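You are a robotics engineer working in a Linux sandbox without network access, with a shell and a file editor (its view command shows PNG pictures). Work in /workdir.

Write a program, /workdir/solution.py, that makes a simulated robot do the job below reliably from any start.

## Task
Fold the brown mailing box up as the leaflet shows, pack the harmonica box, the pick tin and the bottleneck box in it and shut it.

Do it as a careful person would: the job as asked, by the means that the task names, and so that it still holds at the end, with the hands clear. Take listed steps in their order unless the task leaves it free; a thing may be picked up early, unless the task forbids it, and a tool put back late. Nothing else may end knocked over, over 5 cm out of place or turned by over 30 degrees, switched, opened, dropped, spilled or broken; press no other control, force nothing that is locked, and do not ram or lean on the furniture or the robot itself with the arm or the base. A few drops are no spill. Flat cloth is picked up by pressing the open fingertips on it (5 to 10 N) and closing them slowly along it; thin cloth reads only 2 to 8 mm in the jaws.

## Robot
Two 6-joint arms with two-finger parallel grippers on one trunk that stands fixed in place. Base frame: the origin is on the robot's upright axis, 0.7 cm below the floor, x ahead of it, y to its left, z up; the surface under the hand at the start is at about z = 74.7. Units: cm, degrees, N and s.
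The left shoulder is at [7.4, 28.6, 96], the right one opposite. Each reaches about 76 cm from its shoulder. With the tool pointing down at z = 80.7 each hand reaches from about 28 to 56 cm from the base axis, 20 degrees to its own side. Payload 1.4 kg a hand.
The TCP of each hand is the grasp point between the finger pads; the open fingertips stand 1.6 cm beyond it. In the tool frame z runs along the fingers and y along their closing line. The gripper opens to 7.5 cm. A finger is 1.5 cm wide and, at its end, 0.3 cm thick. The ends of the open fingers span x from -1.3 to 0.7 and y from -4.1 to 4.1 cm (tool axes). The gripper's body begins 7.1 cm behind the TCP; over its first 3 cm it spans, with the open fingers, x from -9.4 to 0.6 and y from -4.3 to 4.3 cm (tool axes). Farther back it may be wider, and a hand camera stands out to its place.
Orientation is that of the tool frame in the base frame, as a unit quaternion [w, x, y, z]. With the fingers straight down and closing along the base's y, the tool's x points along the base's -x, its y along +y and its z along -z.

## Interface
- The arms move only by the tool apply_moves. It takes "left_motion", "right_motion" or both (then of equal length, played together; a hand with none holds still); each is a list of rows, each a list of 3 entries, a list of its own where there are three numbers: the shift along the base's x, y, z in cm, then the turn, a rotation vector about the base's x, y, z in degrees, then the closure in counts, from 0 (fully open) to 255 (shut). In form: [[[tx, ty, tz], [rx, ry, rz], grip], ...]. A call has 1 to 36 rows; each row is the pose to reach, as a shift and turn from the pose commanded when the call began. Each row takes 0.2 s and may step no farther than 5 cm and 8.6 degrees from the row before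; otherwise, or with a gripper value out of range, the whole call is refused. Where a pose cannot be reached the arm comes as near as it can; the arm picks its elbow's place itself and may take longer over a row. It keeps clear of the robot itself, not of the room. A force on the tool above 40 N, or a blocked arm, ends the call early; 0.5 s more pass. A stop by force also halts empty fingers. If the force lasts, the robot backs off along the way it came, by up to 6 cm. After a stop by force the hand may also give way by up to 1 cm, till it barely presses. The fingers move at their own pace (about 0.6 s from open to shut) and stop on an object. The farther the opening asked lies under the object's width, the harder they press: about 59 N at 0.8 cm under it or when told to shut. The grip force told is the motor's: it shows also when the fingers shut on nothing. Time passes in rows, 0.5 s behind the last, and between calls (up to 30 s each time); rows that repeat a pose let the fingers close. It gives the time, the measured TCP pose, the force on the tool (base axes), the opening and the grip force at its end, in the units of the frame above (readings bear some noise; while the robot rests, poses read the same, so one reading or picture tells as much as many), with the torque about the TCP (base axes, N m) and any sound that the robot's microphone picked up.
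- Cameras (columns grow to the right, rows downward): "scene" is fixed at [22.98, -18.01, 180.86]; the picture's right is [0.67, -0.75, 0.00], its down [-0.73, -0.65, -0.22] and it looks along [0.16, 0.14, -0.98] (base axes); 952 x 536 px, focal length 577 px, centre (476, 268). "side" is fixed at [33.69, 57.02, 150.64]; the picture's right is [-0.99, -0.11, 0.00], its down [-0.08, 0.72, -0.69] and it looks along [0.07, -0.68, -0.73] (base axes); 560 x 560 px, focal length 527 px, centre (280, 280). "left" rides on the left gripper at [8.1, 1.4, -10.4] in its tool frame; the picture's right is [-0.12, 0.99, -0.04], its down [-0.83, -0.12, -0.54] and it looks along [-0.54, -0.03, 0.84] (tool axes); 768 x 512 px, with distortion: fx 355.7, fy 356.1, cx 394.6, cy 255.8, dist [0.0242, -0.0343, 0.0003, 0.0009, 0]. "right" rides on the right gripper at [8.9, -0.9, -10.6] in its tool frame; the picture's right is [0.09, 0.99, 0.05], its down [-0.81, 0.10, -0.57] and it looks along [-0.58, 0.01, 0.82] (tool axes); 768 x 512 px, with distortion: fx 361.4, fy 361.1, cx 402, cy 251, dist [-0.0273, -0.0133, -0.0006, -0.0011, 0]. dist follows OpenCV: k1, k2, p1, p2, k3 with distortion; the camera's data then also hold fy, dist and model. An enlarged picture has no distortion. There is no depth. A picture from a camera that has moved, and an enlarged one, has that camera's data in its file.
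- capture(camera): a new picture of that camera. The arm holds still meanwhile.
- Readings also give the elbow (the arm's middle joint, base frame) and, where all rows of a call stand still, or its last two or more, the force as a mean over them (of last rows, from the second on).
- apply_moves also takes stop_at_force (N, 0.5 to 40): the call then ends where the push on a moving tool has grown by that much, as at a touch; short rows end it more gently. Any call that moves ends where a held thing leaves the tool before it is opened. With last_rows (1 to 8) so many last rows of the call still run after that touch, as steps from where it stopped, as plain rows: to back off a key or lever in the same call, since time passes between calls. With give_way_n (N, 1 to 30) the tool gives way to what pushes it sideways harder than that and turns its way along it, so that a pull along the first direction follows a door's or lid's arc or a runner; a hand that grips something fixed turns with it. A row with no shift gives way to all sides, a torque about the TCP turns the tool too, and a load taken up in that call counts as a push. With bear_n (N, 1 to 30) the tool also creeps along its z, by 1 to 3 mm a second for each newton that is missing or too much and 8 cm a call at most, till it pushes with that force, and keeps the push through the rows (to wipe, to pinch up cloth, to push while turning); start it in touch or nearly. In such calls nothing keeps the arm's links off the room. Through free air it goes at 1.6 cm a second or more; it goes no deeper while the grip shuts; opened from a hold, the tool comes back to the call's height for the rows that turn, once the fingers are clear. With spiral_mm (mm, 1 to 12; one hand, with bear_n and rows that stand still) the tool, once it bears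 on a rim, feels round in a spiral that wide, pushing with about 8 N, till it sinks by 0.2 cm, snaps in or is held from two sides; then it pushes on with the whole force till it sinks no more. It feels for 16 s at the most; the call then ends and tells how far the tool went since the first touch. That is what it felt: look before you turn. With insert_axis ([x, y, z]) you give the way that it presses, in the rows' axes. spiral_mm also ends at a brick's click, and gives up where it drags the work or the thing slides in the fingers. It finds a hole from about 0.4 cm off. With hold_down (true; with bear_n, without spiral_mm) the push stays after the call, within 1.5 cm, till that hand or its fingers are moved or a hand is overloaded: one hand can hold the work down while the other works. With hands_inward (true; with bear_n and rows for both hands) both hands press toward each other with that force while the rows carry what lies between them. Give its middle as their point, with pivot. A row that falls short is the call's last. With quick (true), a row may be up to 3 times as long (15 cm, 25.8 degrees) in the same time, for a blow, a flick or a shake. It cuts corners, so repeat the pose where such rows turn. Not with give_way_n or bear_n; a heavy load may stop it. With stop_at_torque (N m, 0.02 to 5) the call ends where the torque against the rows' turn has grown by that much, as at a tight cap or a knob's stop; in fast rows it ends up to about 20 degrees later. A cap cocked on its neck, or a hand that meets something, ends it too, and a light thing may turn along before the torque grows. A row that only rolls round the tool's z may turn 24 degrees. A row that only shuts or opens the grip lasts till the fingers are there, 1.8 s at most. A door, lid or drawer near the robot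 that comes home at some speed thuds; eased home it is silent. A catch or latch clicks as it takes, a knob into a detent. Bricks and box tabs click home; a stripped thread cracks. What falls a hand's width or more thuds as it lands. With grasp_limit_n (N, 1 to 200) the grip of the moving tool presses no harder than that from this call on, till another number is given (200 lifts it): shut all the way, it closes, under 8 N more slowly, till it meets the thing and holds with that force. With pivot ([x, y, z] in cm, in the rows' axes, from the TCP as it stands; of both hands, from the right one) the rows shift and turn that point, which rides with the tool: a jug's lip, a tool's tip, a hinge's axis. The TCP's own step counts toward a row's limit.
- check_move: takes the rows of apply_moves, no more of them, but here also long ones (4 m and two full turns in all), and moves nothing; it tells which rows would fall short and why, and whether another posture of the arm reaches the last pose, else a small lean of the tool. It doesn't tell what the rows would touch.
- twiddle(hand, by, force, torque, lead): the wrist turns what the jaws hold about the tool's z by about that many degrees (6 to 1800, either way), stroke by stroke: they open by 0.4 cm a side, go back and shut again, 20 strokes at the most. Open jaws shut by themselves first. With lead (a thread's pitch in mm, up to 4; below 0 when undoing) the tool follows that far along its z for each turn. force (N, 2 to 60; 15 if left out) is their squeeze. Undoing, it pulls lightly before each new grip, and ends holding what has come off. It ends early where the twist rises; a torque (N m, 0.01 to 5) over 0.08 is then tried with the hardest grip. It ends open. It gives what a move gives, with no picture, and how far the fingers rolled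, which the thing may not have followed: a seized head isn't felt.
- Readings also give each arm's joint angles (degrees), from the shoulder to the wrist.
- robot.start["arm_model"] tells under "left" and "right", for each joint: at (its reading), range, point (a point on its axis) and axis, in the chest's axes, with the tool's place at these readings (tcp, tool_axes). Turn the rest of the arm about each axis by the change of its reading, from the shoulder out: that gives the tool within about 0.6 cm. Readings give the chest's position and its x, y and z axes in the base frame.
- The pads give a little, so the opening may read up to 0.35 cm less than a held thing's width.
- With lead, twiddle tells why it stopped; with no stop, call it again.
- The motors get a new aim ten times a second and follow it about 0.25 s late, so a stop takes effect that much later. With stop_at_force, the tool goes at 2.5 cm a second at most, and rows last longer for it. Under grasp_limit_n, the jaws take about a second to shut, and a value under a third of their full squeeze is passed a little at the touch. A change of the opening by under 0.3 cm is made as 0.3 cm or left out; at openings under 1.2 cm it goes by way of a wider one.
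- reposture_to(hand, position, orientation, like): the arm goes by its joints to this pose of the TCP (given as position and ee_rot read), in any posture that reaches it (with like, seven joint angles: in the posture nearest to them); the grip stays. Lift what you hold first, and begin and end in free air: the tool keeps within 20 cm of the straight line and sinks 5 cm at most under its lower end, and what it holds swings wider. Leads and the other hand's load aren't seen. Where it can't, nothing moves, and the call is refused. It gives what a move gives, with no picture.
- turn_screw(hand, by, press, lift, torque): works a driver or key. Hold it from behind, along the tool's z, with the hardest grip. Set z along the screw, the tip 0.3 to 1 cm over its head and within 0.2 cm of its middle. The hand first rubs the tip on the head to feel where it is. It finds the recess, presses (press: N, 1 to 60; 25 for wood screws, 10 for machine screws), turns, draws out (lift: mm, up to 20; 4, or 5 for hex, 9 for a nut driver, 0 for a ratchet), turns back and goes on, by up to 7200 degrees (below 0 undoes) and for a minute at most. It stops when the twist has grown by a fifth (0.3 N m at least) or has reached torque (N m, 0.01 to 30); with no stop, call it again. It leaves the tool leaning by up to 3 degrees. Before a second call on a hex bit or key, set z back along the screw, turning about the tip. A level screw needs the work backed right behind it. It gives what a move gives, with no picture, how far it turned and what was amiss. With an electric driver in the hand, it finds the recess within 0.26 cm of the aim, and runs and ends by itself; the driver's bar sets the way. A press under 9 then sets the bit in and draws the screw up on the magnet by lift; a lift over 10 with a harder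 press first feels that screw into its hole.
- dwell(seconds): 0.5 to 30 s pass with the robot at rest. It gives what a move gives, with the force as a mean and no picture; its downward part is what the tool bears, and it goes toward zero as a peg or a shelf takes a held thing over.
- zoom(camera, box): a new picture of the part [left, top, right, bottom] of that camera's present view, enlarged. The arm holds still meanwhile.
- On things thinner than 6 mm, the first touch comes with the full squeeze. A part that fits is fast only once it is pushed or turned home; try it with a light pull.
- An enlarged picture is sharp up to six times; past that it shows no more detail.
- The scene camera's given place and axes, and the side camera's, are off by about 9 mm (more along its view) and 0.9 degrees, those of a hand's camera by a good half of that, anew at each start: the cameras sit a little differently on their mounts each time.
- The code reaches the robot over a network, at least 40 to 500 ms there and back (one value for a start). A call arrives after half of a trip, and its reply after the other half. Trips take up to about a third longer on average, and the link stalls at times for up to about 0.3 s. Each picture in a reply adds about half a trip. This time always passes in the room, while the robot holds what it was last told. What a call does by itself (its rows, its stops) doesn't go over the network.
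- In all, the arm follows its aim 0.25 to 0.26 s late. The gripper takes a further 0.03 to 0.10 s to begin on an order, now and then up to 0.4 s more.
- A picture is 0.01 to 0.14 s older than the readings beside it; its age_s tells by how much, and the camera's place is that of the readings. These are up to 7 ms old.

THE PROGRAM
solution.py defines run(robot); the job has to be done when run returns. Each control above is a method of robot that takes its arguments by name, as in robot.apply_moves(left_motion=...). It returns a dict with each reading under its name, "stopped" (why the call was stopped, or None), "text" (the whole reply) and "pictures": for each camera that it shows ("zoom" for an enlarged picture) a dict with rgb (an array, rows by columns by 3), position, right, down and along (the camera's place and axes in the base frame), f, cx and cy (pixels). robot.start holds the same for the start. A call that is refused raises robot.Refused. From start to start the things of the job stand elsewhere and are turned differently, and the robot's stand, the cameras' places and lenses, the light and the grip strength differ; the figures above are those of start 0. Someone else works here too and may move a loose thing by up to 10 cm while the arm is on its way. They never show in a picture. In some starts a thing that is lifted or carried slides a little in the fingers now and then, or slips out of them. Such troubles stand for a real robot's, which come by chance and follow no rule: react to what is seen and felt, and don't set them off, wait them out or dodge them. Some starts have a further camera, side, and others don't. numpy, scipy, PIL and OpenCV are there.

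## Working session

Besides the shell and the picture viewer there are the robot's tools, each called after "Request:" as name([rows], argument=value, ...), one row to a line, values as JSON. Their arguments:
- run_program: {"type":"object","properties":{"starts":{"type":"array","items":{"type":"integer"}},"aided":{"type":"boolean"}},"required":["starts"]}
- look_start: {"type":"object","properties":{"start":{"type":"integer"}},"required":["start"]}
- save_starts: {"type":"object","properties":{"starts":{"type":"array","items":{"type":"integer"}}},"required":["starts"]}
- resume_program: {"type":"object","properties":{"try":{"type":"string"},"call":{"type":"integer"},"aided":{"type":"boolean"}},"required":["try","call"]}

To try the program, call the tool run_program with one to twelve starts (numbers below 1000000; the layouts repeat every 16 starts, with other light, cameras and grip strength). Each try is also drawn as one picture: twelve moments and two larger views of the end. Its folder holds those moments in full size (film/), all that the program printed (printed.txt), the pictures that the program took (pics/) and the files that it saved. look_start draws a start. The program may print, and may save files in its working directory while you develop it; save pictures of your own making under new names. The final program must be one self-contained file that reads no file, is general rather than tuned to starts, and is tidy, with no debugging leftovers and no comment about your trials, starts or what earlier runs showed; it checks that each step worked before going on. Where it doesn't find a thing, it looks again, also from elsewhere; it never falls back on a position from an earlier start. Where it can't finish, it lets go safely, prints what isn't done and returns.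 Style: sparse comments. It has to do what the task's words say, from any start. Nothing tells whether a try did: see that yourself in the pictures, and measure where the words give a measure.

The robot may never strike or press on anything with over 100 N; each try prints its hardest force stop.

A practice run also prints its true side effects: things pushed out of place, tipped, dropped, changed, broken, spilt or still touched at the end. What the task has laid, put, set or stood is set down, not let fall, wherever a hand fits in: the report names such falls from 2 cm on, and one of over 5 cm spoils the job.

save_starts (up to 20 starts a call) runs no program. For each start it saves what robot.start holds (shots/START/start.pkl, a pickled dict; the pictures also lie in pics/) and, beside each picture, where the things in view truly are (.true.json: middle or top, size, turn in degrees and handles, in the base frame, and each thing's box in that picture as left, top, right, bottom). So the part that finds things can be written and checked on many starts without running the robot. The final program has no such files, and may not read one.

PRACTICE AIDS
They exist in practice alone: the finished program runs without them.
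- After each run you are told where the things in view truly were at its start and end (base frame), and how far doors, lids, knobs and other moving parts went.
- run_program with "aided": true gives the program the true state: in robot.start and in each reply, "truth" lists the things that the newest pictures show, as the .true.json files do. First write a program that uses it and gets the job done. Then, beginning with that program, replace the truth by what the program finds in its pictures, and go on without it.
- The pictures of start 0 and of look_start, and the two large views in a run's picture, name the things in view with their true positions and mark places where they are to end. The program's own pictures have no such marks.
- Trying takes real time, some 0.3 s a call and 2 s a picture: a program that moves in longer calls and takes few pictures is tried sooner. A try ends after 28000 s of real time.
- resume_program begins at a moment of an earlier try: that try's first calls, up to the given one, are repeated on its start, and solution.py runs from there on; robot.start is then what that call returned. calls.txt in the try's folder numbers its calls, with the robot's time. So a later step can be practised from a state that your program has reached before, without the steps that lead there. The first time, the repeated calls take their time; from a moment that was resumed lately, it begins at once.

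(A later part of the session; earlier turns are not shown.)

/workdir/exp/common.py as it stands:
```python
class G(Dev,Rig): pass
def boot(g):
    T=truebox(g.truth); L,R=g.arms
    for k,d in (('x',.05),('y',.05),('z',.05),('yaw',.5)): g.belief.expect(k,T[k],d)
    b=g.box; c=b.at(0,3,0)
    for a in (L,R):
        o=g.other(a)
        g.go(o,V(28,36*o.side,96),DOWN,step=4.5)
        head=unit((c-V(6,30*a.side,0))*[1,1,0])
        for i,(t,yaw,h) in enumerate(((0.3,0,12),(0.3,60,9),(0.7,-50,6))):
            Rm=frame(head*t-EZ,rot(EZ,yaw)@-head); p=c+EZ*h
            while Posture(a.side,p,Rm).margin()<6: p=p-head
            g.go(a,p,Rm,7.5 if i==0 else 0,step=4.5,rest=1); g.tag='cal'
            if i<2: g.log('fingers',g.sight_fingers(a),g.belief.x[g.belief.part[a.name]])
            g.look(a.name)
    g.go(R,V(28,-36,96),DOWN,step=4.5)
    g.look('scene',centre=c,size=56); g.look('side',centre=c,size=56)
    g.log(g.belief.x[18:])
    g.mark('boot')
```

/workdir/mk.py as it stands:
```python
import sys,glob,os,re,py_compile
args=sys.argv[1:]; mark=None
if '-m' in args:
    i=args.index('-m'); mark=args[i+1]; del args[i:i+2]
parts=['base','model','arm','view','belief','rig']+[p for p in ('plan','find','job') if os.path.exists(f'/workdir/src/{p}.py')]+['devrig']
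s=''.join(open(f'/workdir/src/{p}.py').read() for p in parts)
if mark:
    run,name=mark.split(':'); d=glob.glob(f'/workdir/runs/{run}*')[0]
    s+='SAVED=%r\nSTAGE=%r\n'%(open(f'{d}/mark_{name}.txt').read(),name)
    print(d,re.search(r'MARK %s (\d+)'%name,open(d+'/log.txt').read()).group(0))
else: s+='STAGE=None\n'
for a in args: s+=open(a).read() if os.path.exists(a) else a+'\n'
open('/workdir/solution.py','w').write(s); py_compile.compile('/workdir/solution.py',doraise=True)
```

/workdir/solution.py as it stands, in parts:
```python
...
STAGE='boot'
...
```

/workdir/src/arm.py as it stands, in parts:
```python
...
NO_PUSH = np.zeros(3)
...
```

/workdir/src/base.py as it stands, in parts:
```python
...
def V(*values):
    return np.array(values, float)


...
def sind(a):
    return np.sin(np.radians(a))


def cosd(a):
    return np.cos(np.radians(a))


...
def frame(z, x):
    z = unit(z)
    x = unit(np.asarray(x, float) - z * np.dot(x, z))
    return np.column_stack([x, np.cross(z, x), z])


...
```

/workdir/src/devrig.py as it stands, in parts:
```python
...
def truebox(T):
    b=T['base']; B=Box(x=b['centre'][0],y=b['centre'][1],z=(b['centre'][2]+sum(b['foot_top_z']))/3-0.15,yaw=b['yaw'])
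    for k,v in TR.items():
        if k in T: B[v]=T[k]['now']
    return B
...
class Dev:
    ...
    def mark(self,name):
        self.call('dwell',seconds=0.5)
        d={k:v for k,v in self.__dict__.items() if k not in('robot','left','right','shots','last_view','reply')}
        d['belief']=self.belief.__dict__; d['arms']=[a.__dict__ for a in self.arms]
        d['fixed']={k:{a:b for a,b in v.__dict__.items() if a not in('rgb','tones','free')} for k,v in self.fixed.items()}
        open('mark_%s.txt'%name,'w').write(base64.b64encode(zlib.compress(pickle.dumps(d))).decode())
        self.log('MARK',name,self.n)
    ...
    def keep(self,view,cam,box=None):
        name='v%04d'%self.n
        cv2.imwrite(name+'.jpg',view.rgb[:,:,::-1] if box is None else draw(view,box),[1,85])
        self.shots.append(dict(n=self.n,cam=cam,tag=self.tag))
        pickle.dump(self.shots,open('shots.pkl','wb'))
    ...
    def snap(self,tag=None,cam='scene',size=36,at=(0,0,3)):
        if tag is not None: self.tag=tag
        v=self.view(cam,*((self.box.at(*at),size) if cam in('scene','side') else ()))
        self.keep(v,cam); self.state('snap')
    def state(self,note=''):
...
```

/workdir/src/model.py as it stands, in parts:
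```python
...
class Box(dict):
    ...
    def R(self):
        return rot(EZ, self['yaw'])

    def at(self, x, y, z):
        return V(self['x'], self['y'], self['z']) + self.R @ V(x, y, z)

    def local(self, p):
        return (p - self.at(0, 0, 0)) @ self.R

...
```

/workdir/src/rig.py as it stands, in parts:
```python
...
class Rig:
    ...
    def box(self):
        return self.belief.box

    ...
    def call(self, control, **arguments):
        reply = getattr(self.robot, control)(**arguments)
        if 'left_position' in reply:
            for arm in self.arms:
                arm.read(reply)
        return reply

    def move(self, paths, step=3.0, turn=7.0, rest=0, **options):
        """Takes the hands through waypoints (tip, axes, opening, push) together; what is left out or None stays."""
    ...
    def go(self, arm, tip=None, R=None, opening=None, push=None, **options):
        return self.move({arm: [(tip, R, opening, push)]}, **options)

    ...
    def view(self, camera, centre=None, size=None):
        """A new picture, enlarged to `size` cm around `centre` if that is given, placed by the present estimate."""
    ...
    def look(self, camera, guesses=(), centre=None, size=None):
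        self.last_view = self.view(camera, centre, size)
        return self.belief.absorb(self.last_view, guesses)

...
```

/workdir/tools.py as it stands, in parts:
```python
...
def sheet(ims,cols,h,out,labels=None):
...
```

Request:
resume_program(try="009_start4", call=26, aided=true)

```text
start 4: the program ran to its end; ended at 86 s after 46 calls; force stops 0; side effects: wj box is still touched; picture: runs/014_start4/film.png
truly, at the start (base frame, cm): brown mailing box middle [43.3, 5.6, 73.6], turned -5.0 degrees; harmonica box middle [54.2, -22.6, 75.6], turned -37.0 degrees; brown mailing box inside top [43.3, 5.8, 73.8], turned -5.0 degrees; pick tin middle [53.0, -32.1, 75.4], turned 121.0 degrees; bottleneck box middle [48.2, -37.4, 75.8], turned 154.0 degrees; brown mailing box left side middle [32.1, 6.5, 73.6], turned to 0.0 degrees (shut 90.0, open 0.0); brown mailing box left front ear middle [31.1, -5.2, 73.6], turned to -0.0 degrees (shut 90.0, open 0.0); brown mailing box front wall middle [42.3, -6.1, 73.6], turned to -0.0 degrees (shut 90.0, open 0.0); brown mailing box left back ear middle [33.1, 18.2, 73.6], turned to 0.0 degrees (shut 90.0, open 0.0); brown mailing box wall top middle [42.1, -8.9, 73.6], turned to -0.0 degrees (shut 90.0, open 0.0); brown mailing box inner wall middle [41.8, -11.8, 73.6], turned to -0.0 degrees (shut 90.0, open 0.0); brown mailing box back wall middle [44.2, 17.3, 73.6], turned to -0.0 degrees (shut 90.0, open 0.0); brown mailing box right side middle [54.4, 4.7, 73.6], turned to 0.0 degrees (shut 90.0, open 0.0); brown mailing box right front ear middle [53.5, -7.0, 73.6], turned to -0.0 degrees (shut 90.0, open 0.0); brown mailing box left lid wing middle [35.0, 29.6, 73.6], turned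 to 0.0 degrees (shut 90.0, open 0.0); order board middle [53.0, -30.1, 73.9], turned -13.0 degrees
truly, at the end (base frame, cm): brown mailing box middle [43.3, 5.6, 73.6], turned -5.0 degrees; harmonica box middle [54.2, -22.6, 75.6], turned -37.0 degrees; brown mailing box inside top [43.3, 5.8, 73.8], turned -5.0 degrees; pick tin middle [53.0, -32.1, 75.4], turned 121.0 degrees; bottleneck box middle [48.2, -37.4, 75.8], turned 154.0 degrees; brown mailing box right side middle [54.4, 4.7, 73.6], turned to 0.0 degrees (shut 90.0, open 0.0); brown mailing box back wall middle [44.2, 17.3, 73.6], turned to 0.0 degrees (shut 90.0, open 0.0); brown mailing box right back ear middle [55.4, 16.3, 73.6], turned to 0.0 degrees (shut 90.0, open 0.0); brown mailing box front wall middle [42.3, -6.1, 73.6], turned to -0.0 degrees (shut 90.0, open 0.0); brown mailing box right front ear middle [53.5, -7.0, 73.6], turned to -0.0 degrees (shut 90.0, open 0.0); brown mailing box left side middle [32.1, 6.5, 73.6], turned to 0.0 degrees (shut 90.0, open 0.0); brown mailing box wall top middle [42.1, -8.9, 73.6], turned to -0.0 degrees (shut 90.0, open 0.0); brown mailing box inner wall middle [41.8, -11.8, 73.6], turned to -0.0 degrees (shut 90.0, open 0.0); brown mailing box left front ear middle [31.1, -5.2, 73.6], turned to -0.0 degrees (shut 90.0, open 0.0); brown mailing box left back ear middle [33.1, 18.2, 73.6], turned to 0.0 degrees (shut 90.0, open 0.0); brown mailing box lid middle [45.1, 28.5, 73.6], turned to -0.0 degrees (shut 90.0, open 0.0)
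truly, parts that move: brown mailing box left side turns from 90 (shut) to 0 (open) degrees: 0 at the start, 0 to 0 on the way, 0 at the end; brown mailing box left front ear turns from 90 (shut) to 0 (open) degrees: -0 at the start, -0 to -0 on the way, -0 at the end; brown mailing box front wall turns from 90 (shut) to 0 (open) degrees: -0 at the start, -0 to -0 on the way, -0 at the end; brown mailing box left back ear turns from 90 (shut) to 0 (open) degrees: 0 at the start, 0 to 0 on the way, 0 at the end; brown mailing box wall top turns from 90 (shut) to 0 (open) degrees: -0 at the start, -0 to -0 on the way, -0 at the end; brown mailing box inner wall turns from 90 (shut) to 0 (open) degrees: -0 at the start, -0 to -0 on the way, -0 at the end; brown mailing box back wall turns from 90 (shut) to 0 (open) degrees: -0 at the start, -0 to -0 on the way, 0 at the end; brown mailing box right side turns from 90 (shut) to 0 (open) degrees: 0 at the start, 0 to 0 on the way, 0 at the end
```

```bash
cd /workdir && ./lg; python3 tools.py -n 'n>28' -c 4 -H 250
```

```text
runs/014_start4
   !! [28] None ['right hand out of reach, approached as far as the arm can: row 12 (row 12: the arm would meet the other arm; short by 1.2 cm and 2.0 degrees)']
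[29] pad8 r sup 0.67: box 43.3 5.6 -5 (-0.1 -0.0 +0.0 -0)  | L[4.5 0.1 -0.3] F[1 0 21] | R[-13.0 -12.1 12.3] F[-1 -5 -1]
   !! [30] None ['right hand out of reach, approached as far as the arm can: row 1 (row 1: the arm would meet the other arm; short by 2.5 cm and 0.0 degrees)']
[30] pad8 down: box 43.3 5.6 -5 (-0.1 -0.0 +0.0 -0)  | L[4.5 0.1 -0.3] F[-1 1 21] | R[-13.0 -12.1 12.4] F[-1 -1 0]
   !! [31] None ['right hand out of reach, approached as far as the arm can: row 1 (row 1: the arm would meet the other arm; short by 2.5 cm and 0.0 degrees)']
[31] pad8 touch: box 43.3 5.6 -5 (-0.1 -0.0 +0.0 -0)  | L[4.5 0.1 -0.3] F[1 1 22] | R[-13.0 -12.1 12.4] F[-0 -1 -1]
[32] pad8 push: box 43.3 5.6 -5 (-0.1 -0.0 +0.0 -0)  | L[4.5 0.1 -0.3] F[-0 1 21] | R[-8.8 -10.9 12.6] F[-2 -1 0]
[35] pad8 fz 1.0: box 43.3 5.6 -5 (-0.1 -0.0 +0.0 -0)  | L[4.5 0.1 -0.3] F[1 1 22] | R[-8.6 -10.8 12.7] F[-1 -1 -1]
[36] pad8 end snap: box 43.3 5.6 -5 (-0.1 -0.0 +0.0 -0)  | L[4.5 0.1 -0.3] F[1 1 22] | R[-8.6 -10.8 12.7] F[-1 -1 -1]
   !! [37] None ['right hand out of reach, approached as far as the arm can: row 1 (row 1: the arm would meet the other arm; short by 1.7 cm and 1.0 degrees)']
[38] rel snap: box 43.3 5.6 -5 (-0.1 -0.0 +0.0 -0)  | L[4.5 0.1 -0.3] F[-0 0 22] | R[-8.6 -10.8 12.7] F[-0 1 -1]
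   !! [39] None ['right hand out of reach, approached as far as the arm can: row 1 (row 1: the arm would meet the other arm; short by 2.0 cm and 6.0 degrees)']
[40] pad55 r sup 0.67: box 43.3 5.6 -5 (-0.1 -0.0 +0.0 -0)  | L[4.5 0.1 -0.3] F[1 -0 22] | R[-8.5 -10.8 12.7] F[-0 0 -1]
   !! [41] None ['right hand out of reach, approached as far as the arm can: row 1 (row 1: the arm would meet the other arm; short by 2.4 cm and 0.0 degrees)']
[41] pad55 down: box 43.3 5.6 -5 (-0.1 -0.0 +0.0 -0)  | L[4.5 0.1 -0.3] F[0 1 21] | R[-8.5 -10.8 12.7] F[-1 -1 -1]
   !! [42] None ['right hand out of reach, approached as far as the arm can: row 1 (row 1: the arm would meet the other arm; short by 2.4 cm and 0.0 degrees)']
[42] pad55 touch: box 43.3 5.6 -5 (-0.1 -0.0 +0.0 -0)  | L[4.5 0.1 -0.3] F[-1 1 21] | R[-8.5 -10.8 12.7] F[-1 -1 -0]
[43] pad55 push: box 43.3 5.6 -5 (-0.1 -0.0 +0.0 -0)  | L[4.5 0.1 -0.3] F[0 1 22] | R[-4.3 -9.9 13.7] F[-2 -2 -0]
[46] pad55 fz 1.0: box 43.3 5.6 -5 (-0.1 -0.0 +0.0 -0)  | L[4.5 0.1 -0.3] F[0 1 22] | R[-3.9 -9.7 14.0] F[-0 0 -1]
[47] pad55 end snap: box 43.3 5.6 -5 (-0.1 -0.0 +0.0 -0)  | L[4.5 0.1 -0.3] F[0 1 22] | R[-3.9 -9.7 14.0] F[-0 0 -1]
   !! [48] None ['right hand out of reach, approached as far as the arm can: row 1 (row 1: the arm would meet the other arm; short by 1.4 cm and 1.0 degrees)']
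[49] rel snap: box 43.3 5.6 -5 (-0.1 -0.0 +0.0 -0)  | L[4.5 0.1 -0.3] F[-0 -0 21] | R[-4.2 -9.2 13.9] F[-2 -4 -1]
   !! [50] None ['right hand out of reach, approached as far as the arm can: row 1 (row 1: the arm would meet the other arm; short by 2.7 cm and 5.0 degrees)']
[51] shut10 r sup 0.76: box 43.3 5.6 -5 (-0.1 -0.0 +0.0 -0)  | L[4.5 0.1 -0.3] F[-0 -0 22] | R[-4.2 -9.2 13.9] F[-0 -2 -0]
   !! [52] None ['right hand out of reach, approached as far as the arm can: row 1 (row 1: the arm would meet the other arm; short by 2.6 cm and 0.0 degrees)']
[52] shut10 down: box 43.3 5.6 -5 (-0.1 -0.0 +0.0 -0)  | L[4.5 0.1 -0.3] F[-1 0 22] | R[-4.2 -9.2 13.9] F[-2 -2 -1]
   !! [53] None ['right hand out of reach, approached as far as the arm can: row 1 (row 1: the arm would meet the other arm; short by 2.4 cm and 0.0 degrees)']
[53] shut10 touch: box 43.3 5.6 -5 (-0.1 -0.0 +0.0 -0)  | L[4.5 0.1 -0.3] F[-0 -1 22] | R[-4.2 -9.2 13.9] F[-0 -1 0]
[54] shut10 push: box 43.3 5.6 -5 (-0.1 -0.0 +0.0 -0)  | L[4.5 0.1 -0.3] F[-0 1 22] | R[-0.4 -8.8 15.3] F[-2 -3 -1]
[57] shut10 fz 1.0: box 43.3 5.6 -5 (-0.1 -0.0 +0.0 -0)  | L[4.5 0.1 -0.3] F[-0 1 22] | R[0.1 -8.5 15.6] F[1 1 -0]
[58] shut10 end snap: box 43.3 5.6 -5 (-0.1 -0.0 +0.0 -0)  | L[4.5 0.1 -0.3] F[-0 1 22] | R[0.1 -8.5 15.6] F[1 1 -0]
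   !! [59] None ['right hand out of reach, approached as far as the arm can: row 1 (row 1: the arm would meet the other arm; short by 0.9 cm and 0.0 degrees)']
[60] rel snap: box 43.3 5.6 -5 (-0.1 -0.0 +0.0 -0)  | L[4.5 0.1 -0.3] F[2 1 22] | R[-0.7 -7.8 15.4] F[2 1 1]
   !! [61] None ['right hand out of reach, approached as far as the arm can: row 1 (row 1: the arm would meet the other arm; short by 1.9 cm and 7.0 degrees)']
[62] back30 r sup 0.78: box 43.3 5.6 -5 (-0.1 -0.0 +0.0 -0)  | L[4.5 0.1 -0.3] F[0 1 21] | R[-0.8 -7.9 15.2] F[1 -0 1]
   !! [63] None ['right hand out of reach, approached as far as the arm can: row 1 (row 1: the arm would meet the other arm; short by 2.7 cm and 0.0 degrees)']
[63] back30 down: box 43.3 5.6 -5 (-0.1 -0.0 +0.0 -0)  | L[4.5 0.1 -0.3] F[1 0 22] | R[-0.8 -7.9 15.2] F[-0 0 1]
   !! [64] None ['right hand out of reach, approached as far as the arm can: row 1 (row 1: the arm would meet the other arm; short by 2.8 cm and 0.0 degrees)']
[64] back30 touch: box 43.3 5.6 -5 (-0.1 -0.0 +0.0 -0)  | L[4.5 0.1 -0.3] F[0 2 22] | R[-0.8 -7.9 15.2] F[0 0 0]
   !! [65] None ['right hand out of reach, approached as far as the arm can: row 1 (row 1: the arm would meet the other arm; short by 1.0 cm and 2.0 degrees)']
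[65] back30 push: box 43.3 5.6 -5 (-0.1 -0.0 +0.0 -0)  | L[4.5 0.1 -0.3] F[-0 0 21] | R[-0.7 -7.9 15.2] F[-1 -4 -1]
   !! [68] None ['right hand out of reach, approached as far as the arm can: row 1 (row 1: the arm would meet the other arm; short by 1.6 cm and 3.0 degrees)']
[68] back30 fz 1.0: box 43.3 5.6 -5 (-0.1 -0.0 +0.0 -0)  | L[4.5 0.1 -0.3] F[0 -0 23] | R[-0.7 -7.9 15.2] F[0 -0 -0]
[69] back30 end snap: box 43.3 5.6 -5 (-0.1 -0.0 +0.0 -0)  | L[4.5 0.1 -0.3] F[0 -0 23] | R[-0.7 -7.9 15.2] F[0 -0 -0]
   !! [70] None ['right hand out of reach, approached as far as the arm can: row 1 (row 1: the arm would meet the other arm; short by 3.0 cm and 0.0 degrees)']
[71] rel snap: box 43.3 5.6 -5 (-0.1 -0.0 +0.0 -0)  | L[4.5 0.1 -0.3] F[-0 1 22] | R[-0.7 -7.9 15.2] F[-0 0 0]
MARK one 72
/workdir/runs/014_start4 16
```

```bash
cd /workdir && ls runs/014*/film; python3 -c "
import cv2,glob
from tools import *
fs=sorted(glob.glob('runs/014*/film/*'))
sheet([cv2.imread(f) for f in [fs[3],fs[-1]]],2,500,'tmp/v.png')"
```

```text
00_36s.png
01_43s.png
02_49s.png
03_49s.png
04_55s.png
05_61s.png
06_67s.png
07_72s.png
08_79s.png
09_79s.png
10_84s.png
11_86s.png
```

View /workdir/tmp/v.png

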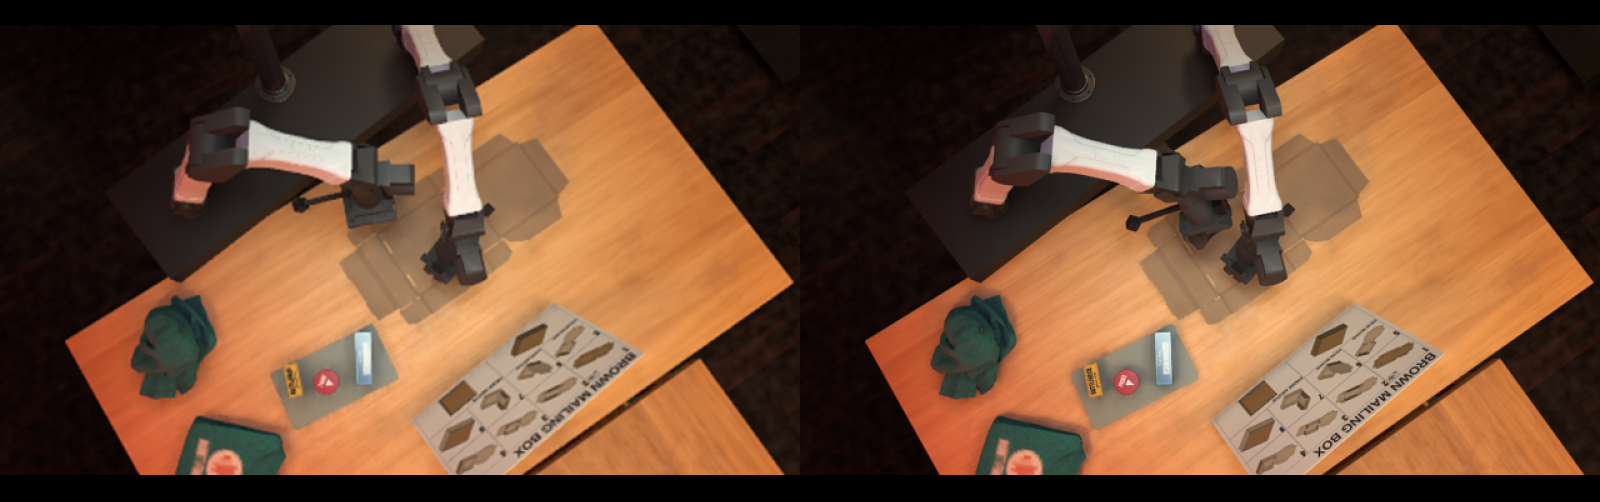

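```bash
cd /workdir && cat > exp/e6.py <<'E'
def run(robot):
    g=G(robot); L,R=g.arms
    if STAGE is None: boot(g)
    b=g.box; P=lambda *a:g.box.at(*a); O=lambda z,x: b.R@frame(z,x); F=lambda *a: g.box.R@V(*a)
    RL=O(V(0.1,-0.4,-1),V(-0.3,1,0))
    assert g.move({L:[(P(0,7,12),RL,0),(P(0,7,1.5),),(P(0,7,0.3),),(None,None,None,F(0,-1,-15))]},rest=1)
    RR=O(V(0,0.45,-1),V(-1,0,0)); op=3
    off=RR[:,1]*np.sign(RR[2,1])*op/2
    assert g.move({R:[(P(0,-22,8)+off,RR,op),(P(0,-22,2)+off,)]},rest=1)
    g.tag='front'; g.look('right')
    g.go(R,P(0,-21,0.1)+off,push=F(0,0,-2),rest=2); g.state('down')
    g.go(R,P(0,-19.7,0.1)+off,push=F(0,1,-2),rest=2); g.state('touch')
    g.keep(g.view('right',R.tip-off,3),'right')
    g.go(R,push=F(0,6,-1),rest=2); g.state('push')
    g.keep(g.view('right',R.tip-off,3),'right')
    g.keep(g.view('left',L.tip,3),'left')
    g.go(R,P(0,-19.6,1.5)+off,push=F(0,6,2),rest=2); g.state('up'); g.snap('up','right')
    g.go(R,P(0,-19.3,3)+off,push=F(0,3,2),rest=2); g.state('up'); g.snap('up2','right')
    g.go(R,P(0,-22,3)+off,push=NO_PUSH,rest=2); g.state('rel'); g.snap('rel','right')
    g.go(R,P(0,-22,8)+off)
    g.mark('one')
E
python3 mk.py -m 009:boot exp/common.py exp/e6.py
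```

```text
/workdir/runs/009_start4 MARK boot 26
```

Request:
resume_program(try="009_start4", call=26, aided=true)

```text
start 4: the program ran to its end; ended at 63 s after 20 calls; force stops 0; side effects: wj box is still touched; picture: runs/015_start4/film.png
truly, at the start (base frame, cm): brown mailing box middle [43.3, 5.6, 73.6], turned -5.0 degrees; harmonica box middle [54.2, -22.6, 75.6], turned -37.0 degrees; brown mailing box inside top [43.3, 5.8, 73.8], turned -5.0 degrees; pick tin middle [53.0, -32.1, 75.4], turned 121.0 degrees; bottleneck box middle [48.2, -37.4, 75.8], turned 154.0 degrees; brown mailing box left side middle [32.1, 6.5, 73.6], turned to 0.0 degrees (shut 90.0, open 0.0); brown mailing box left front ear middle [31.1, -5.2, 73.6], turned to -0.0 degrees (shut 90.0, open 0.0); brown mailing box front wall middle [42.3, -6.1, 73.6], turned to -0.0 degrees (shut 90.0, open 0.0); brown mailing box left back ear middle [33.1, 18.2, 73.6], turned to 0.0 degrees (shut 90.0, open 0.0); brown mailing box wall top middle [42.1, -8.9, 73.6], turned to -0.0 degrees (shut 90.0, open 0.0); brown mailing box inner wall middle [41.8, -11.8, 73.6], turned to -0.0 degrees (shut 90.0, open 0.0); brown mailing box back wall middle [44.2, 17.3, 73.6], turned to -0.0 degrees (shut 90.0, open 0.0); brown mailing box right side middle [54.4, 4.7, 73.6], turned to 0.0 degrees (shut 90.0, open 0.0); brown mailing box right front ear middle [53.5, -7.0, 73.6], turned to -0.0 degrees (shut 90.0, open 0.0); brown mailing box left lid wing middle [35.0, 29.6, 73.6], turned to 0.0 degrees (shut 90.0, open 0.0); order board middle [53.0, -30.1, 73.9], turned -13.0 degrees
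truly, at the end (base frame, cm): brown mailing box middle [43.3, 5.7, 73.6], turned -5.0 degrees; harmonica box middle [54.2, -22.6, 75.6], turned -37.0 degrees; brown mailing box inside top [43.3, 5.8, 73.8], turned -5.0 degrees; pick tin middle [53.0, -32.1, 75.4], turned 121.0 degrees; bottleneck box middle [48.2, -37.4, 75.8], turned 154.0 degrees; brown mailing box back wall middle [44.2, 17.3, 73.6], turned to 0.0 degrees (shut 90.0, open 0.0); brown mailing box inner wall middle [41.8, -11.7, 73.7], turned to 1.1 degrees (shut 90.0, open 0.0); brown mailing box wall top middle [42.1, -8.9, 73.6], turned to 0.9 degrees (shut 90.0, open 0.0); brown mailing box left back ear middle [33.1, 18.2, 73.6], turned to 0.0 degrees (shut 90.0, open 0.0); brown mailing box right back ear middle [55.4, 16.4, 73.6], turned to 0.0 degrees (shut 90.0, open 0.0); brown mailing box front wall middle [42.3, -6.0, 73.6], turned to -0.0 degrees (shut 90.0, open 0.0); brown mailing box left side middle [32.1, 6.6, 73.6], turned to 0.0 degrees (shut 90.0, open 0.0); brown mailing box right side middle [54.4, 4.7, 73.6], turned to 0.0 degrees (shut 90.0, open 0.0); brown mailing box lid middle [45.1, 28.5, 73.6], turned to -0.0 degrees (shut 90.0, open 0.0); brown mailing box left front ear middle [31.1, -5.1, 73.6], turned to -0.0 degrees (shut 90.0, open 0.0); brown mailing box right front ear middle [53.5, -7.0, 73.6], turned to -0.0 degrees (shut 90.0, open 0.0)
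truly, parts that move: brown mailing box left side turns from 90 (shut) to 0 (open) degrees: 0 at the start, 0 to 0 on the way, 0 at the end; brown mailing box left front ear turns from 90 (shut) to 0 (open) degrees: -0 at the start, -0 to -0 on the way, -0 at the end; brown mailing box front wall turns from 90 (shut) to 0 (open) degrees: -0 at the start, -0 to 4 on the way, -0 at the end; brown mailing box left back ear turns from 90 (shut) to 0 (open) degrees: 0 at the start, 0 to 0 on the way, 0 at the end; brown mailing box wall top turns from 90 (shut) to 0 (open) degrees: -0 at the start, -0 to 2.7 on the way, 0.9 at the end; brown mailing box inner wall turns from 90 (shut) to 0 (open) degrees: -0 at the start, -0 to 2.3 on the way, 1.1 at the end; brown mailing box back wall turns from 90 (shut) to 0 (open) degrees: -0 at the start, -0 to -0 on the way, 0 at the end; brown mailing box right side turns from 90 (shut) to 0 (open) degrees: 0 at the start, 0 to 0 on the way, 0 at the end
```

```bash
cd /workdir && ./lg; python3 tools.py -n 'n>29' -c 3 -H 300
```

```text
runs/015_start4
[29] front r sup 0.57: box 43.3 5.6 -5 (-0.1 -0.0 -0.0 +0)  | L[-0.2 6.9 0.0] F[-1 0 16] | R[0.3 -20.7 2.9] F[1 -0 1]
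[30] front down: box 43.3 5.6 -5 (-0.1 -0.0 -0.0 +0)  | L[-0.1 6.9 0.0] F[-0 1 15] | R[-0.2 -20.1 0.5] F[1 -1 4]
[31] front touch: box 43.3 5.6 -5 (-0.1 -0.0 -0.0 +0)  | L[-0.2 6.9 0.0] F[-1 1 15] | R[-0.1 -18.6 0.5] F[-3 -2 3]
[34] front push: box 43.3 5.6 -5 (-0.1 -0.0 -0.0 +0)  | L[-0.1 6.9 0.0] F[-1 1 16] | R[-0.1 -18.4 0.6] F[-2 -7 1]
[39] front up: box 43.3 5.6 -5 (-0.1 -0.0 -0.0 +0) F=4 T=3 I=2 | L[-0.1 6.9 0.0] F[-1 1 16] | R[-0.1 -18.3 1.8] F[-0 -6 -2]
[40] up snap: box 43.3 5.7 -5 (-0.1 -0.1 -0.0 +0) F=4 T=3 I=2 | L[-0.1 6.9 0.0] F[-1 1 16] | R[-0.1 -18.3 1.8] F[-0 -6 -2]
[41] up up: box 43.3 5.7 -5 (-0.1 -0.1 -0.0 +0) T=1 I=1 | L[-0.1 6.9 0.0] F[-1 1 17] | R[0.5 -16.5 4.3] F[2 -0 -2]
[42] up2 snap: box 43.3 5.7 -5 (-0.1 -0.1 -0.0 +0) T=1 I=1 | L[-0.1 6.9 0.0] F[-1 1 17] | R[0.5 -16.5 4.3] F[2 -0 -2]
[43] up2 rel: box 43.3 5.7 -5 (-0.1 -0.1 -0.0 +0) T=1 I=1 | L[-0.1 6.9 0.0] F[-1 1 16] | R[-0.1 -20.5 3.3] F[2 1 -1]
[44] rel snap: box 43.3 5.7 -5 (-0.1 -0.1 -0.0 +0) T=1 I=1 | L[-0.1 6.9 0.0] F[-1 1 16] | R[-0.1 -20.5 3.3] F[2 1 -1]
MARK one 46
/workdir/runs/015_start4 6
```

View /workdir/tmp/v.png

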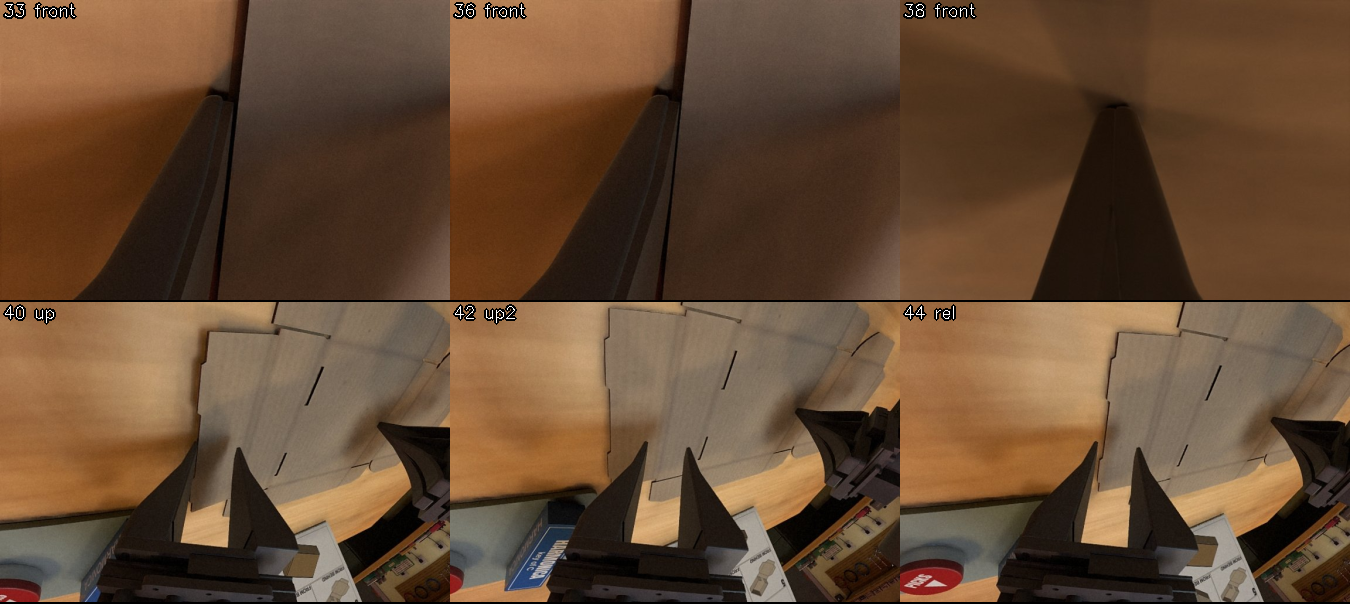

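```bash
cd /workdir && cat > exp/e5.py <<'E'
def run(robot):
    g=G(robot); L,R=g.arms
    if STAGE is None: boot(g)
    b=g.box; P=lambda *a:g.box.at(*a); O=lambda z,x: b.R@frame(z,x); F=lambda *a: g.box.R@V(*a)
    RL=O(V(0.0,-0.5,-1),V(-0.3,1,0))
    RR=O(V(0.5,0.0,-1),V(0,-1,0))
    assert g.move({L:[(P(5,0,12),RL,0),(P(5,0,1.5),),(P(5,0,0.3),),(None,None,None,F(-1,0,-15))],R:[(P(-17,0,8),RR,3),(P(-15,0,3),)]},rest=1)
    g.tag='edge'; g.look('right')
    y=g.box.local(L.tip)[1]
    off=RR[:,1]*np.sign(RR[2,1])*1.5
    for push,top in ((6,20),(6,40),(6,60),(6,80)):
        g.tag='push %d'%push
        if truebox(g.truth)['side-']>3: break
        g.go(R,P(-15,y,0.1)+off,push=F(0,0,-1.5),rest=2)
        g.go(R,P(-13.6,y,0.1)+off,push=F(1,0,-2),rest=2); g.state('touch')
        g.go(R,push=F(push,0,-1),rest=2); g.state('push')
        for a in range(5,top+1,5):
            g.go(R,P(-8.65-5*cosd(a),y,0.1+5*sind(a))+off,push=F(push*cosd(a)+1.5*sind(a),0,-push*sind(a)+1.5*cosd(a)),rest=1); g.state('a %d'%a)
            if a>20 and truebox(g.truth)['side-']<3: break
        g.go(R,R.tip+F(-2,0,1),push=NO_PUSH,rest=2); g.state('rel')
        g.go(R,P(-15,y,3)+off)
    g.call('dwell',seconds=10); g.snap('rel10','right')
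    g.mark('one')
E
python3 mk.py -m 009:boot exp/common.py exp/e5.py
```

```text
/workdir/runs/009_start4 MARK boot 26
```

Request:
resume_program(try="009_start4", call=26, aided=true)

```text
start 4: the program ran to its end; ended at 111 s after 45 calls; force stops 0; side effects: wj box is still touched; picture: runs/016_start4/film.png
truly, at the start (base frame, cm): brown mailing box middle [43.3, 5.6, 73.6], turned -5.0 degrees; harmonica box middle [54.2, -22.6, 75.6], turned -37.0 degrees; brown mailing box inside top [43.3, 5.8, 73.8], turned -5.0 degrees; pick tin middle [53.0, -32.1, 75.4], turned 121.0 degrees; bottleneck box middle [48.2, -37.4, 75.8], turned 154.0 degrees; brown mailing box left side middle [32.1, 6.5, 73.6], turned to 0.0 degrees (shut 90.0, open 0.0); brown mailing box left front ear middle [31.1, -5.2, 73.6], turned to -0.0 degrees (shut 90.0, open 0.0); brown mailing box front wall middle [42.3, -6.1, 73.6], turned to -0.0 degrees (shut 90.0, open 0.0); brown mailing box left back ear middle [33.1, 18.2, 73.6], turned to 0.0 degrees (shut 90.0, open 0.0); brown mailing box wall top middle [42.1, -8.9, 73.6], turned to -0.0 degrees (shut 90.0, open 0.0); brown mailing box inner wall middle [41.8, -11.8, 73.6], turned to -0.0 degrees (shut 90.0, open 0.0); brown mailing box back wall middle [44.2, 17.3, 73.6], turned to -0.0 degrees (shut 90.0, open 0.0); brown mailing box right side middle [54.4, 4.7, 73.6], turned to 0.0 degrees (shut 90.0, open 0.0); brown mailing box right front ear middle [53.5, -7.0, 73.6], turned to -0.0 degrees (shut 90.0, open 0.0); brown mailing box left lid wing middle [35.0, 29.6, 73.6], turned to 0.0 degrees (shut 90.0, open 0.0); order board middle [53.0, -30.1, 73.9], turned -13.0 degrees
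truly, at the end (base frame, cm): brown mailing box middle [43.4, 5.6, 73.6], turned -5.0 degrees; harmonica box middle [54.2, -22.6, 75.6], turned -37.0 degrees; brown mailing box inside top [43.4, 5.8, 73.8], turned -5.0 degrees; pick tin middle [53.0, -32.1, 75.4], turned 121.0 degrees; bottleneck box middle [48.2, -37.4, 75.8], turned 154.0 degrees; brown mailing box left side middle [32.2, 6.5, 73.7], turned to 0.8 degrees (shut 90.0, open 0.0); brown mailing box right side middle [54.5, 4.7, 73.6], turned to 0.0 degrees (shut 90.0, open 0.0); brown mailing box back wall middle [44.3, 17.3, 73.6], turned to 0.0 degrees (shut 90.0, open 0.0); brown mailing box right back ear middle [55.5, 16.3, 73.6], turned to 0.0 degrees (shut 90.0, open 0.0); brown mailing box left back ear middle [33.2, 18.2, 73.7], turned to 0.0 degrees (shut 90.0, open 0.0); brown mailing box left front ear middle [31.2, -5.2, 73.7], turned to 0.0 degrees (shut 90.0, open 0.0); brown mailing box front wall middle [42.4, -6.1, 73.6], turned to 0.0 degrees (shut 90.0, open 0.0); brown mailing box right front ear middle [53.6, -7.0, 73.6], turned to 0.0 degrees (shut 90.0, open 0.0); brown mailing box wall top middle [42.2, -8.9, 73.6], turned to -0.0 degrees (shut 90.0, open 0.0); brown mailing box inner wall middle [41.9, -11.8, 73.6], turned to -0.0 degrees (shut 90.0, open 0.0); brown mailing box lid middle [45.2, 28.5, 73.6], turned to -0.0 degrees (shut 90.0, open 0.0)
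truly, parts that move: brown mailing box left side turns from 90 (shut) to 0 (open) degrees: 0 at the start, 0 to 5.7 on the way, 0.8 at the end; brown mailing box left front ear turns from 90 (shut) to 0 (open) degrees: -0 at the start, -0 to -0 on the way, 0 at the end; brown mailing box front wall turns from 90 (shut) to 0 (open) degrees: -0 at the start, -0 to -0 on the way, 0 at the end; brown mailing box left back ear turns from 90 (shut) to 0 (open) degrees: 0 at the start, 0 to 0 on the way, 0 at the end; brown mailing box wall top turns from 90 (shut) to 0 (open) degrees: -0 at the start, -0 to -0 on the way, -0 at the end; brown mailing box inner wall turns from 90 (shut) to 0 (open) degrees: -0 at the start, -0 to -0 on the way, -0 at the end; brown mailing box back wall turns from 90 (shut) to 0 (open) degrees: -0 at the start, -0 to -0 on the way, 0 at the end; brown mailing box right side turns from 90 (shut) to 0 (open) degrees: 0 at the start, 0 to 0 on the way, 0 at the end
```

```bash
cd /workdir && ./lg | sed 's/box[^)]*)//'
```

```text
runs/016_start4
[28] edge r sup 0.81:   | L[5.0 0.3 -0.1] F[1 0 16] | R[-15.0 -0.2 3.3] F[-1 -1 0]
[30] push 6 touch:   | L[5.0 0.3 -0.1] F[1 0 16] | R[-12.6 0.0 0.8] F[-3 -3 2]
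[31] push 6 push:   | L[5.0 0.3 -0.1] F[1 -0 15] | R[-12.3 -0.1 0.9] F[-6 -3 1]
[32] push 6 a 5:   | L[5.0 0.3 -0.1] F[1 -0 16] | R[-12.3 -0.1 1.0] F[-6 -1 -1]
[33] push 6 a 10:   | L[5.1 0.3 -0.1] F[1 -1 16] | R[-12.3 -0.1 1.0] F[-6 2 -1]
[34] push 6 a 15:   | L[5.0 0.3 -0.1] F[1 -1 17] | R[-10.1 -0.3 2.2] F[0 0 -1]
[35] push 6 a 20:   | L[5.1 0.3 -0.1] F[1 0 17] | R[-9.6 0.0 3.0] F[-1 -0 0]
[36] push 6 rel:   | L[5.1 0.3 -0.1] F[1 -0 16] | R[-11.4 -0.1 3.6] F[1 3 -1]
[39] push 6 touch:   | L[5.0 0.3 -0.1] F[1 -1 16] | R[-12.8 0.1 0.8] F[-3 -3 4]
[40] push 6 push:   | L[5.0 0.3 -0.1] F[1 -0 15] | R[-12.3 0.1 0.9] F[-7 -3 1]
[41] push 6 a 5:   | L[5.0 0.3 -0.1] F[-0 -1 14] | R[-12.3 0.1 1.0] F[-5 1 -1]
[42] push 6 a 10:  S-=1 | L[5.1 0.3 -0.1] F[1 -0 16] | R[-12.3 0.1 1.1] F[-6 2 -1]
[43] push 6 a 15:  S-=2 | L[5.1 0.3 -0.1] F[2 -0 15] | R[-12.3 0.1 1.2] F[-5 2 -2]
[44] push 6 a 20:  S-=5 | L[5.1 0.3 -0.1] F[2 -0 15] | R[-12.2 0.1 1.4] F[-6 -0 -2]
[45] push 6 a 25:  S-=6 | L[5.1 0.3 -0.1] F[1 -0 16] | R[-12.2 0.1 1.5] F[-5 1 -2]
[46] push 6 a 30:   | L[5.1 0.3 -0.1] F[1 -0 16] | R[-9.5 -0.3 3.0] F[1 1 -1]
[47] push 6 rel:   | L[5.1 0.3 -0.1] F[1 0 16] | R[-11.4 -0.4 3.7] F[0 0 -1]
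[50] push 6 touch:   | L[5.1 0.3 -0.1] F[1 0 16] | R[-12.6 0.1 0.9] F[-2 -3 2]
[51] push 6 push:   | L[5.1 0.3 -0.1] F[1 -0 15] | R[-12.3 -0.0 1.0] F[-6 -0 -0]
[52] push 6 a 5:  S-=1 | L[5.1 0.3 -0.1] F[2 -0 15] | R[-12.3 -0.0 1.1] F[-6 0 -2]
[53] push 6 a 10:  S-=1 | L[5.1 0.3 -0.1] F[2 0 16] | R[-12.3 -0.0 1.1] F[-5 1 -1]
[54] push 6 a 15:  S-=2 | L[5.1 0.3 -0.1] F[1 0 16] | R[-12.3 -0.1 1.2] F[-6 0 -1]
[55] push 6 a 20:  S-=5 | L[5.1 0.3 -0.1] F[1 0 14] | R[-12.2 -0.1 1.4] F[-5 -0 -2]
[56] push 6 a 25:   | L[5.1 0.3 -0.1] F[1 -0 16] | R[-9.8 -0.7 2.7] F[-1 -0 -2]
[57] push 6 rel:   | L[5.1 0.2 -0.1] F[1 0 16] | R[-11.7 -0.8 3.4] F[0 -0 -1]
[60] push 6 touch:   | L[5.1 0.3 -0.1] F[2 -1 16] | R[-13.2 0.0 0.8] F[-4 -1 3]
[61] push 6 push:   | L[5.1 0.3 -0.1] F[1 -0 15] | R[-12.3 -0.1 0.9] F[-7 -4 3]
[62] push 6 a 5:  S-=1 | L[5.1 0.3 -0.1] F[2 -1 16] | R[-12.2 -0.1 1.1] F[-6 -1 -0]
[63] push 6 a 10:  S-=2 | L[5.1 0.3 -0.1] F[2 -1 15] | R[-12.2 -0.1 1.1] F[-7 -1 -2]
[64] push 6 a 15:  S-=2 | L[5.1 0.3 -0.1] F[2 -0 15] | R[-12.2 -0.1 1.2] F[-5 0 -2]
[65] push 6 a 20:  S-=1 | L[5.1 0.3 -0.1] F[1 -0 17] | R[-10.1 -0.7 2.3] F[-1 1 -2]
[66] push 6 a 25:  S-=1 | L[5.1 0.3 -0.1] F[2 -1 16] | R[-9.4 0.1 3.3] F[-0 -1 0]
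[67] push 6 rel:  S-=1 | L[5.1 0.3 -0.1] F[2 -0 17] | R[-11.3 -0.1 4.0] F[1 2 -2]
[70] rel10 snap:  S-=1 | L[5.1 0.3 -0.1] F[1 -0 17] | R[-13.7 0.4 3.6] F[1 1 -0]
MARK one 71
```

```bash
cd /workdir && cat > exp/e5.py <<'E'
def run(robot):
    g=G(robot); L,R=g.arms
    if STAGE is None: boot(g)
    b=g.box; P=lambda *a:g.box.at(*a); O=lambda z,x: b.R@frame(z,x); F=lambda *a: g.box.R@V(*a)
    RL=O(V(-0.1,-0.6,-1),V(-0.3,1,0))
    RR=O(V(0.5,0.0,-1),V(0,-1,0))
    assert g.move({L:[(P(7,0,12),RL,0),(P(7,0,1.5),),(P(7,0,0.3),),(None,None,None,F(-1,0,-18))],R:[(P(-17,0,8),RR,3),(P(-15,0,3),)]},rest=1)
    y=g.box.local(L.tip)[1]
    for tilt,push,top in ((0.5,7,25),(0.3,7,25),(0.15,7,25),(0.15,9,40),(0.3,9,40),(0.15,9,60),(0.3,9,60)):
        g.tag='tilt %.2f push %d'%(tilt,push)
        if truebox(g.truth)['side-']>3: break
        RR=O(V(tilt,0.0,-1),V(0,-1,0)); off=RR[:,1]*np.sign(RR[2,1])*3.7
        assert g.go(R,P(-15.5,y,2)+off,RR,7.4)
        g.look('right')
        g.go(R,P(-15,y,0.1)+off,push=F(0,0,-1.5),rest=2)
        g.go(R,P(-13.6,y,0.1)+off,push=F(1,0,-2),rest=2)
        g.go(R,push=F(push,0,-1),rest=2); g.state('push')
        g.move({R:[(P(-8.65-5*cosd(a),y,0.1+5*sind(a))+off,None,None,F(push*cosd(a)+3*sind(a),0,-push*sind(a)+3*cosd(a))) for a in np.linspace(10,top,top//12)]})
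        g.state('a %d'%top)
        for i in range(2): g.call('dwell',seconds=1); g.state('dwell')
        g.go(R,R.tip+F(-2,0,1),push=NO_PUSH,rest=2); g.state('rel')
    g.call('dwell',seconds=10); g.snap('rel10','right')
    g.mark('one')
E
python3 mk.py -m 009:boot exp/common.py exp/e5.py
```

```text
/workdir/runs/009_start4 MARK boot 26
```

Request:
resume_program(try="009_start4", call=26, aided=true)

```text
start 4: the program crashed; ended at 44 s after 1 calls; force stops 0; side effects: wj box is still touched; picture: runs/017_start4/film.png
truly, at the start (base frame, cm): brown mailing box middle [43.3, 5.6, 73.6], turned -5.0 degrees; harmonica box middle [54.2, -22.6, 75.6], turned -37.0 degrees; brown mailing box inside top [43.3, 5.8, 73.8], turned -5.0 degrees; pick tin middle [53.0, -32.1, 75.4], turned 121.0 degrees; bottleneck box middle [48.2, -37.4, 75.8], turned 154.0 degrees; brown mailing box left side middle [32.1, 6.5, 73.6], turned to 0.0 degrees (shut 90.0, open 0.0); brown mailing box left front ear middle [31.1, -5.2, 73.6], turned to -0.0 degrees (shut 90.0, open 0.0); brown mailing box front wall middle [42.3, -6.1, 73.6], turned to -0.0 degrees (shut 90.0, open 0.0); brown mailing box left back ear middle [33.1, 18.2, 73.6], turned to 0.0 degrees (shut 90.0, open 0.0); brown mailing box wall top middle [42.1, -8.9, 73.6], turned to -0.0 degrees (shut 90.0, open 0.0); brown mailing box inner wall middle [41.8, -11.8, 73.6], turned to -0.0 degrees (shut 90.0, open 0.0); brown mailing box back wall middle [44.2, 17.3, 73.6], turned to -0.0 degrees (shut 90.0, open 0.0); brown mailing box right side middle [54.4, 4.7, 73.6], turned to 0.0 degrees (shut 90.0, open 0.0); brown mailing box right front ear middle [53.5, -7.0, 73.6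], turned to -0.0 degrees (shut 90.0, open 0.0); brown mailing box left lid wing middle [35.0, 29.6, 73.6], turned to 0.0 degrees (shut 90.0, open 0.0); order board middle [53.0, -30.1, 73.9], turned -13.0 degrees
truly, at the end (base frame, cm): brown mailing box middle [43.3, 5.6, 73.6], turned -5.0 degrees; harmonica box middle [54.2, -22.6, 75.6], turned -37.0 degrees; brown mailing box inside top [43.3, 5.8, 73.8], turned -5.0 degrees; pick tin middle [53.0, -32.1, 75.4], turned 121.0 degrees; bottleneck box middle [48.2, -37.4, 75.8], turned 154.0 degrees; brown mailing box right side middle [54.4, 4.7, 73.6], turned to 0.0 degrees (shut 90.0, open 0.0); brown mailing box left side middle [32.1, 6.5, 73.6], turned to -0.0 degrees (shut 90.0, open 0.0); brown mailing box right back ear middle [55.4, 16.3, 73.6], turned to 0.0 degrees (shut 90.0, open 0.0); brown mailing box left front ear middle [31.1, -5.2, 73.6], turned to -0.0 degrees (shut 90.0, open 0.0); brown mailing box back wall middle [44.2, 17.3, 73.6], turned to 0.0 degrees (shut 90.0, open 0.0); brown mailing box right front ear middle [53.5, -7.0, 73.6], turned to -0.0 degrees (shut 90.0, open 0.0); brown mailing box left back ear middle [33.1, 18.2, 73.6], turned to 0.0 degrees (shut 90.0, open 0.0); brown mailing box front wall middle [42.3, -6.1, 73.6], turned to -0.0 degrees (shut 90.0, open 0.0); brown mailing box wall top middle [42.1, -8.9, 73.6], turned to -0.0 degrees (shut 90.0, open 0.0); brown mailing box inner wall middle [41.8, -11.8, 73.6], turned to -0.0 degrees (shut 90.0, open 0.0); brown mailing box right lid wing middle [55.3, 28.0, 73.6], turned to 0.0 degrees (shut 90.0, open 0.0)
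truly, parts that move: brown mailing box left side turns from 90 (shut) to 0 (open) degrees: 0 at the start, 0 to 0 on the way, -0 at the end; brown mailing box left front ear turns from 90 (shut) to 0 (open) degrees: -0 at the start, -0 to -0 on the way, -0 at the end; brown mailing box front wall turns from 90 (shut) to 0 (open) degrees: -0 at the start, -0 to -0 on the way, -0 at the end; brown mailing box left back ear turns from 90 (shut) to 0 (open) degrees: 0 at the start, 0 to 0 on the way, 0 at the end; brown mailing box wall top turns from 90 (shut) to 0 (open) degrees: -0 at the start, -0 to -0 on the way, -0 at the end; brown mailing box inner wall turns from 90 (shut) to 0 (open) degrees: -0 at the start, -0 to -0 on the way, -0 at the end; brown mailing box back wall turns from 90 (shut) to 0 (open) degrees: -0 at the start, -0 to -0 on the way, 0 at the end; brown mailing box right side turns from 90 (shut) to 0 (open) degrees: 0 at the start, 0 to 0 on the way, 0 at the end
Traceback (most recent call last):
  File "solution.py", line 819, in run
    assert g.move({L:[(P(7,0,12),RL,0),(P(7,0,1.5),),(P(7,0,0.3),),(None,None,None,F(-1,0,-18))],R:[(P(-17,0,8),RR,3),(P(-15,0,3),)]},rest=1)
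           ~~~~~~^^^^^^^^^^^^^^^^^^^^^^^^^^^^^^^^^^^^^^^^^^^^^^^^^^^^^^^^^^^^^^^^^^^^^^^^^^^^^^^^^^^^^^^^^^^^^^^^^^^^^^^^^^^^^^^^^^^^^^^^^^^^
AssertionError
```

```bash
cd /workdir && ./lg | sed 's/box[^)]*)//'
```

```text
runs/017_start4
   !! [27] None ['left hand out of reach, approached as far as the arm can: row 27 (row 27: the arm would meet the other arm; short by 1.7 cm and 3.0 degrees)']
```

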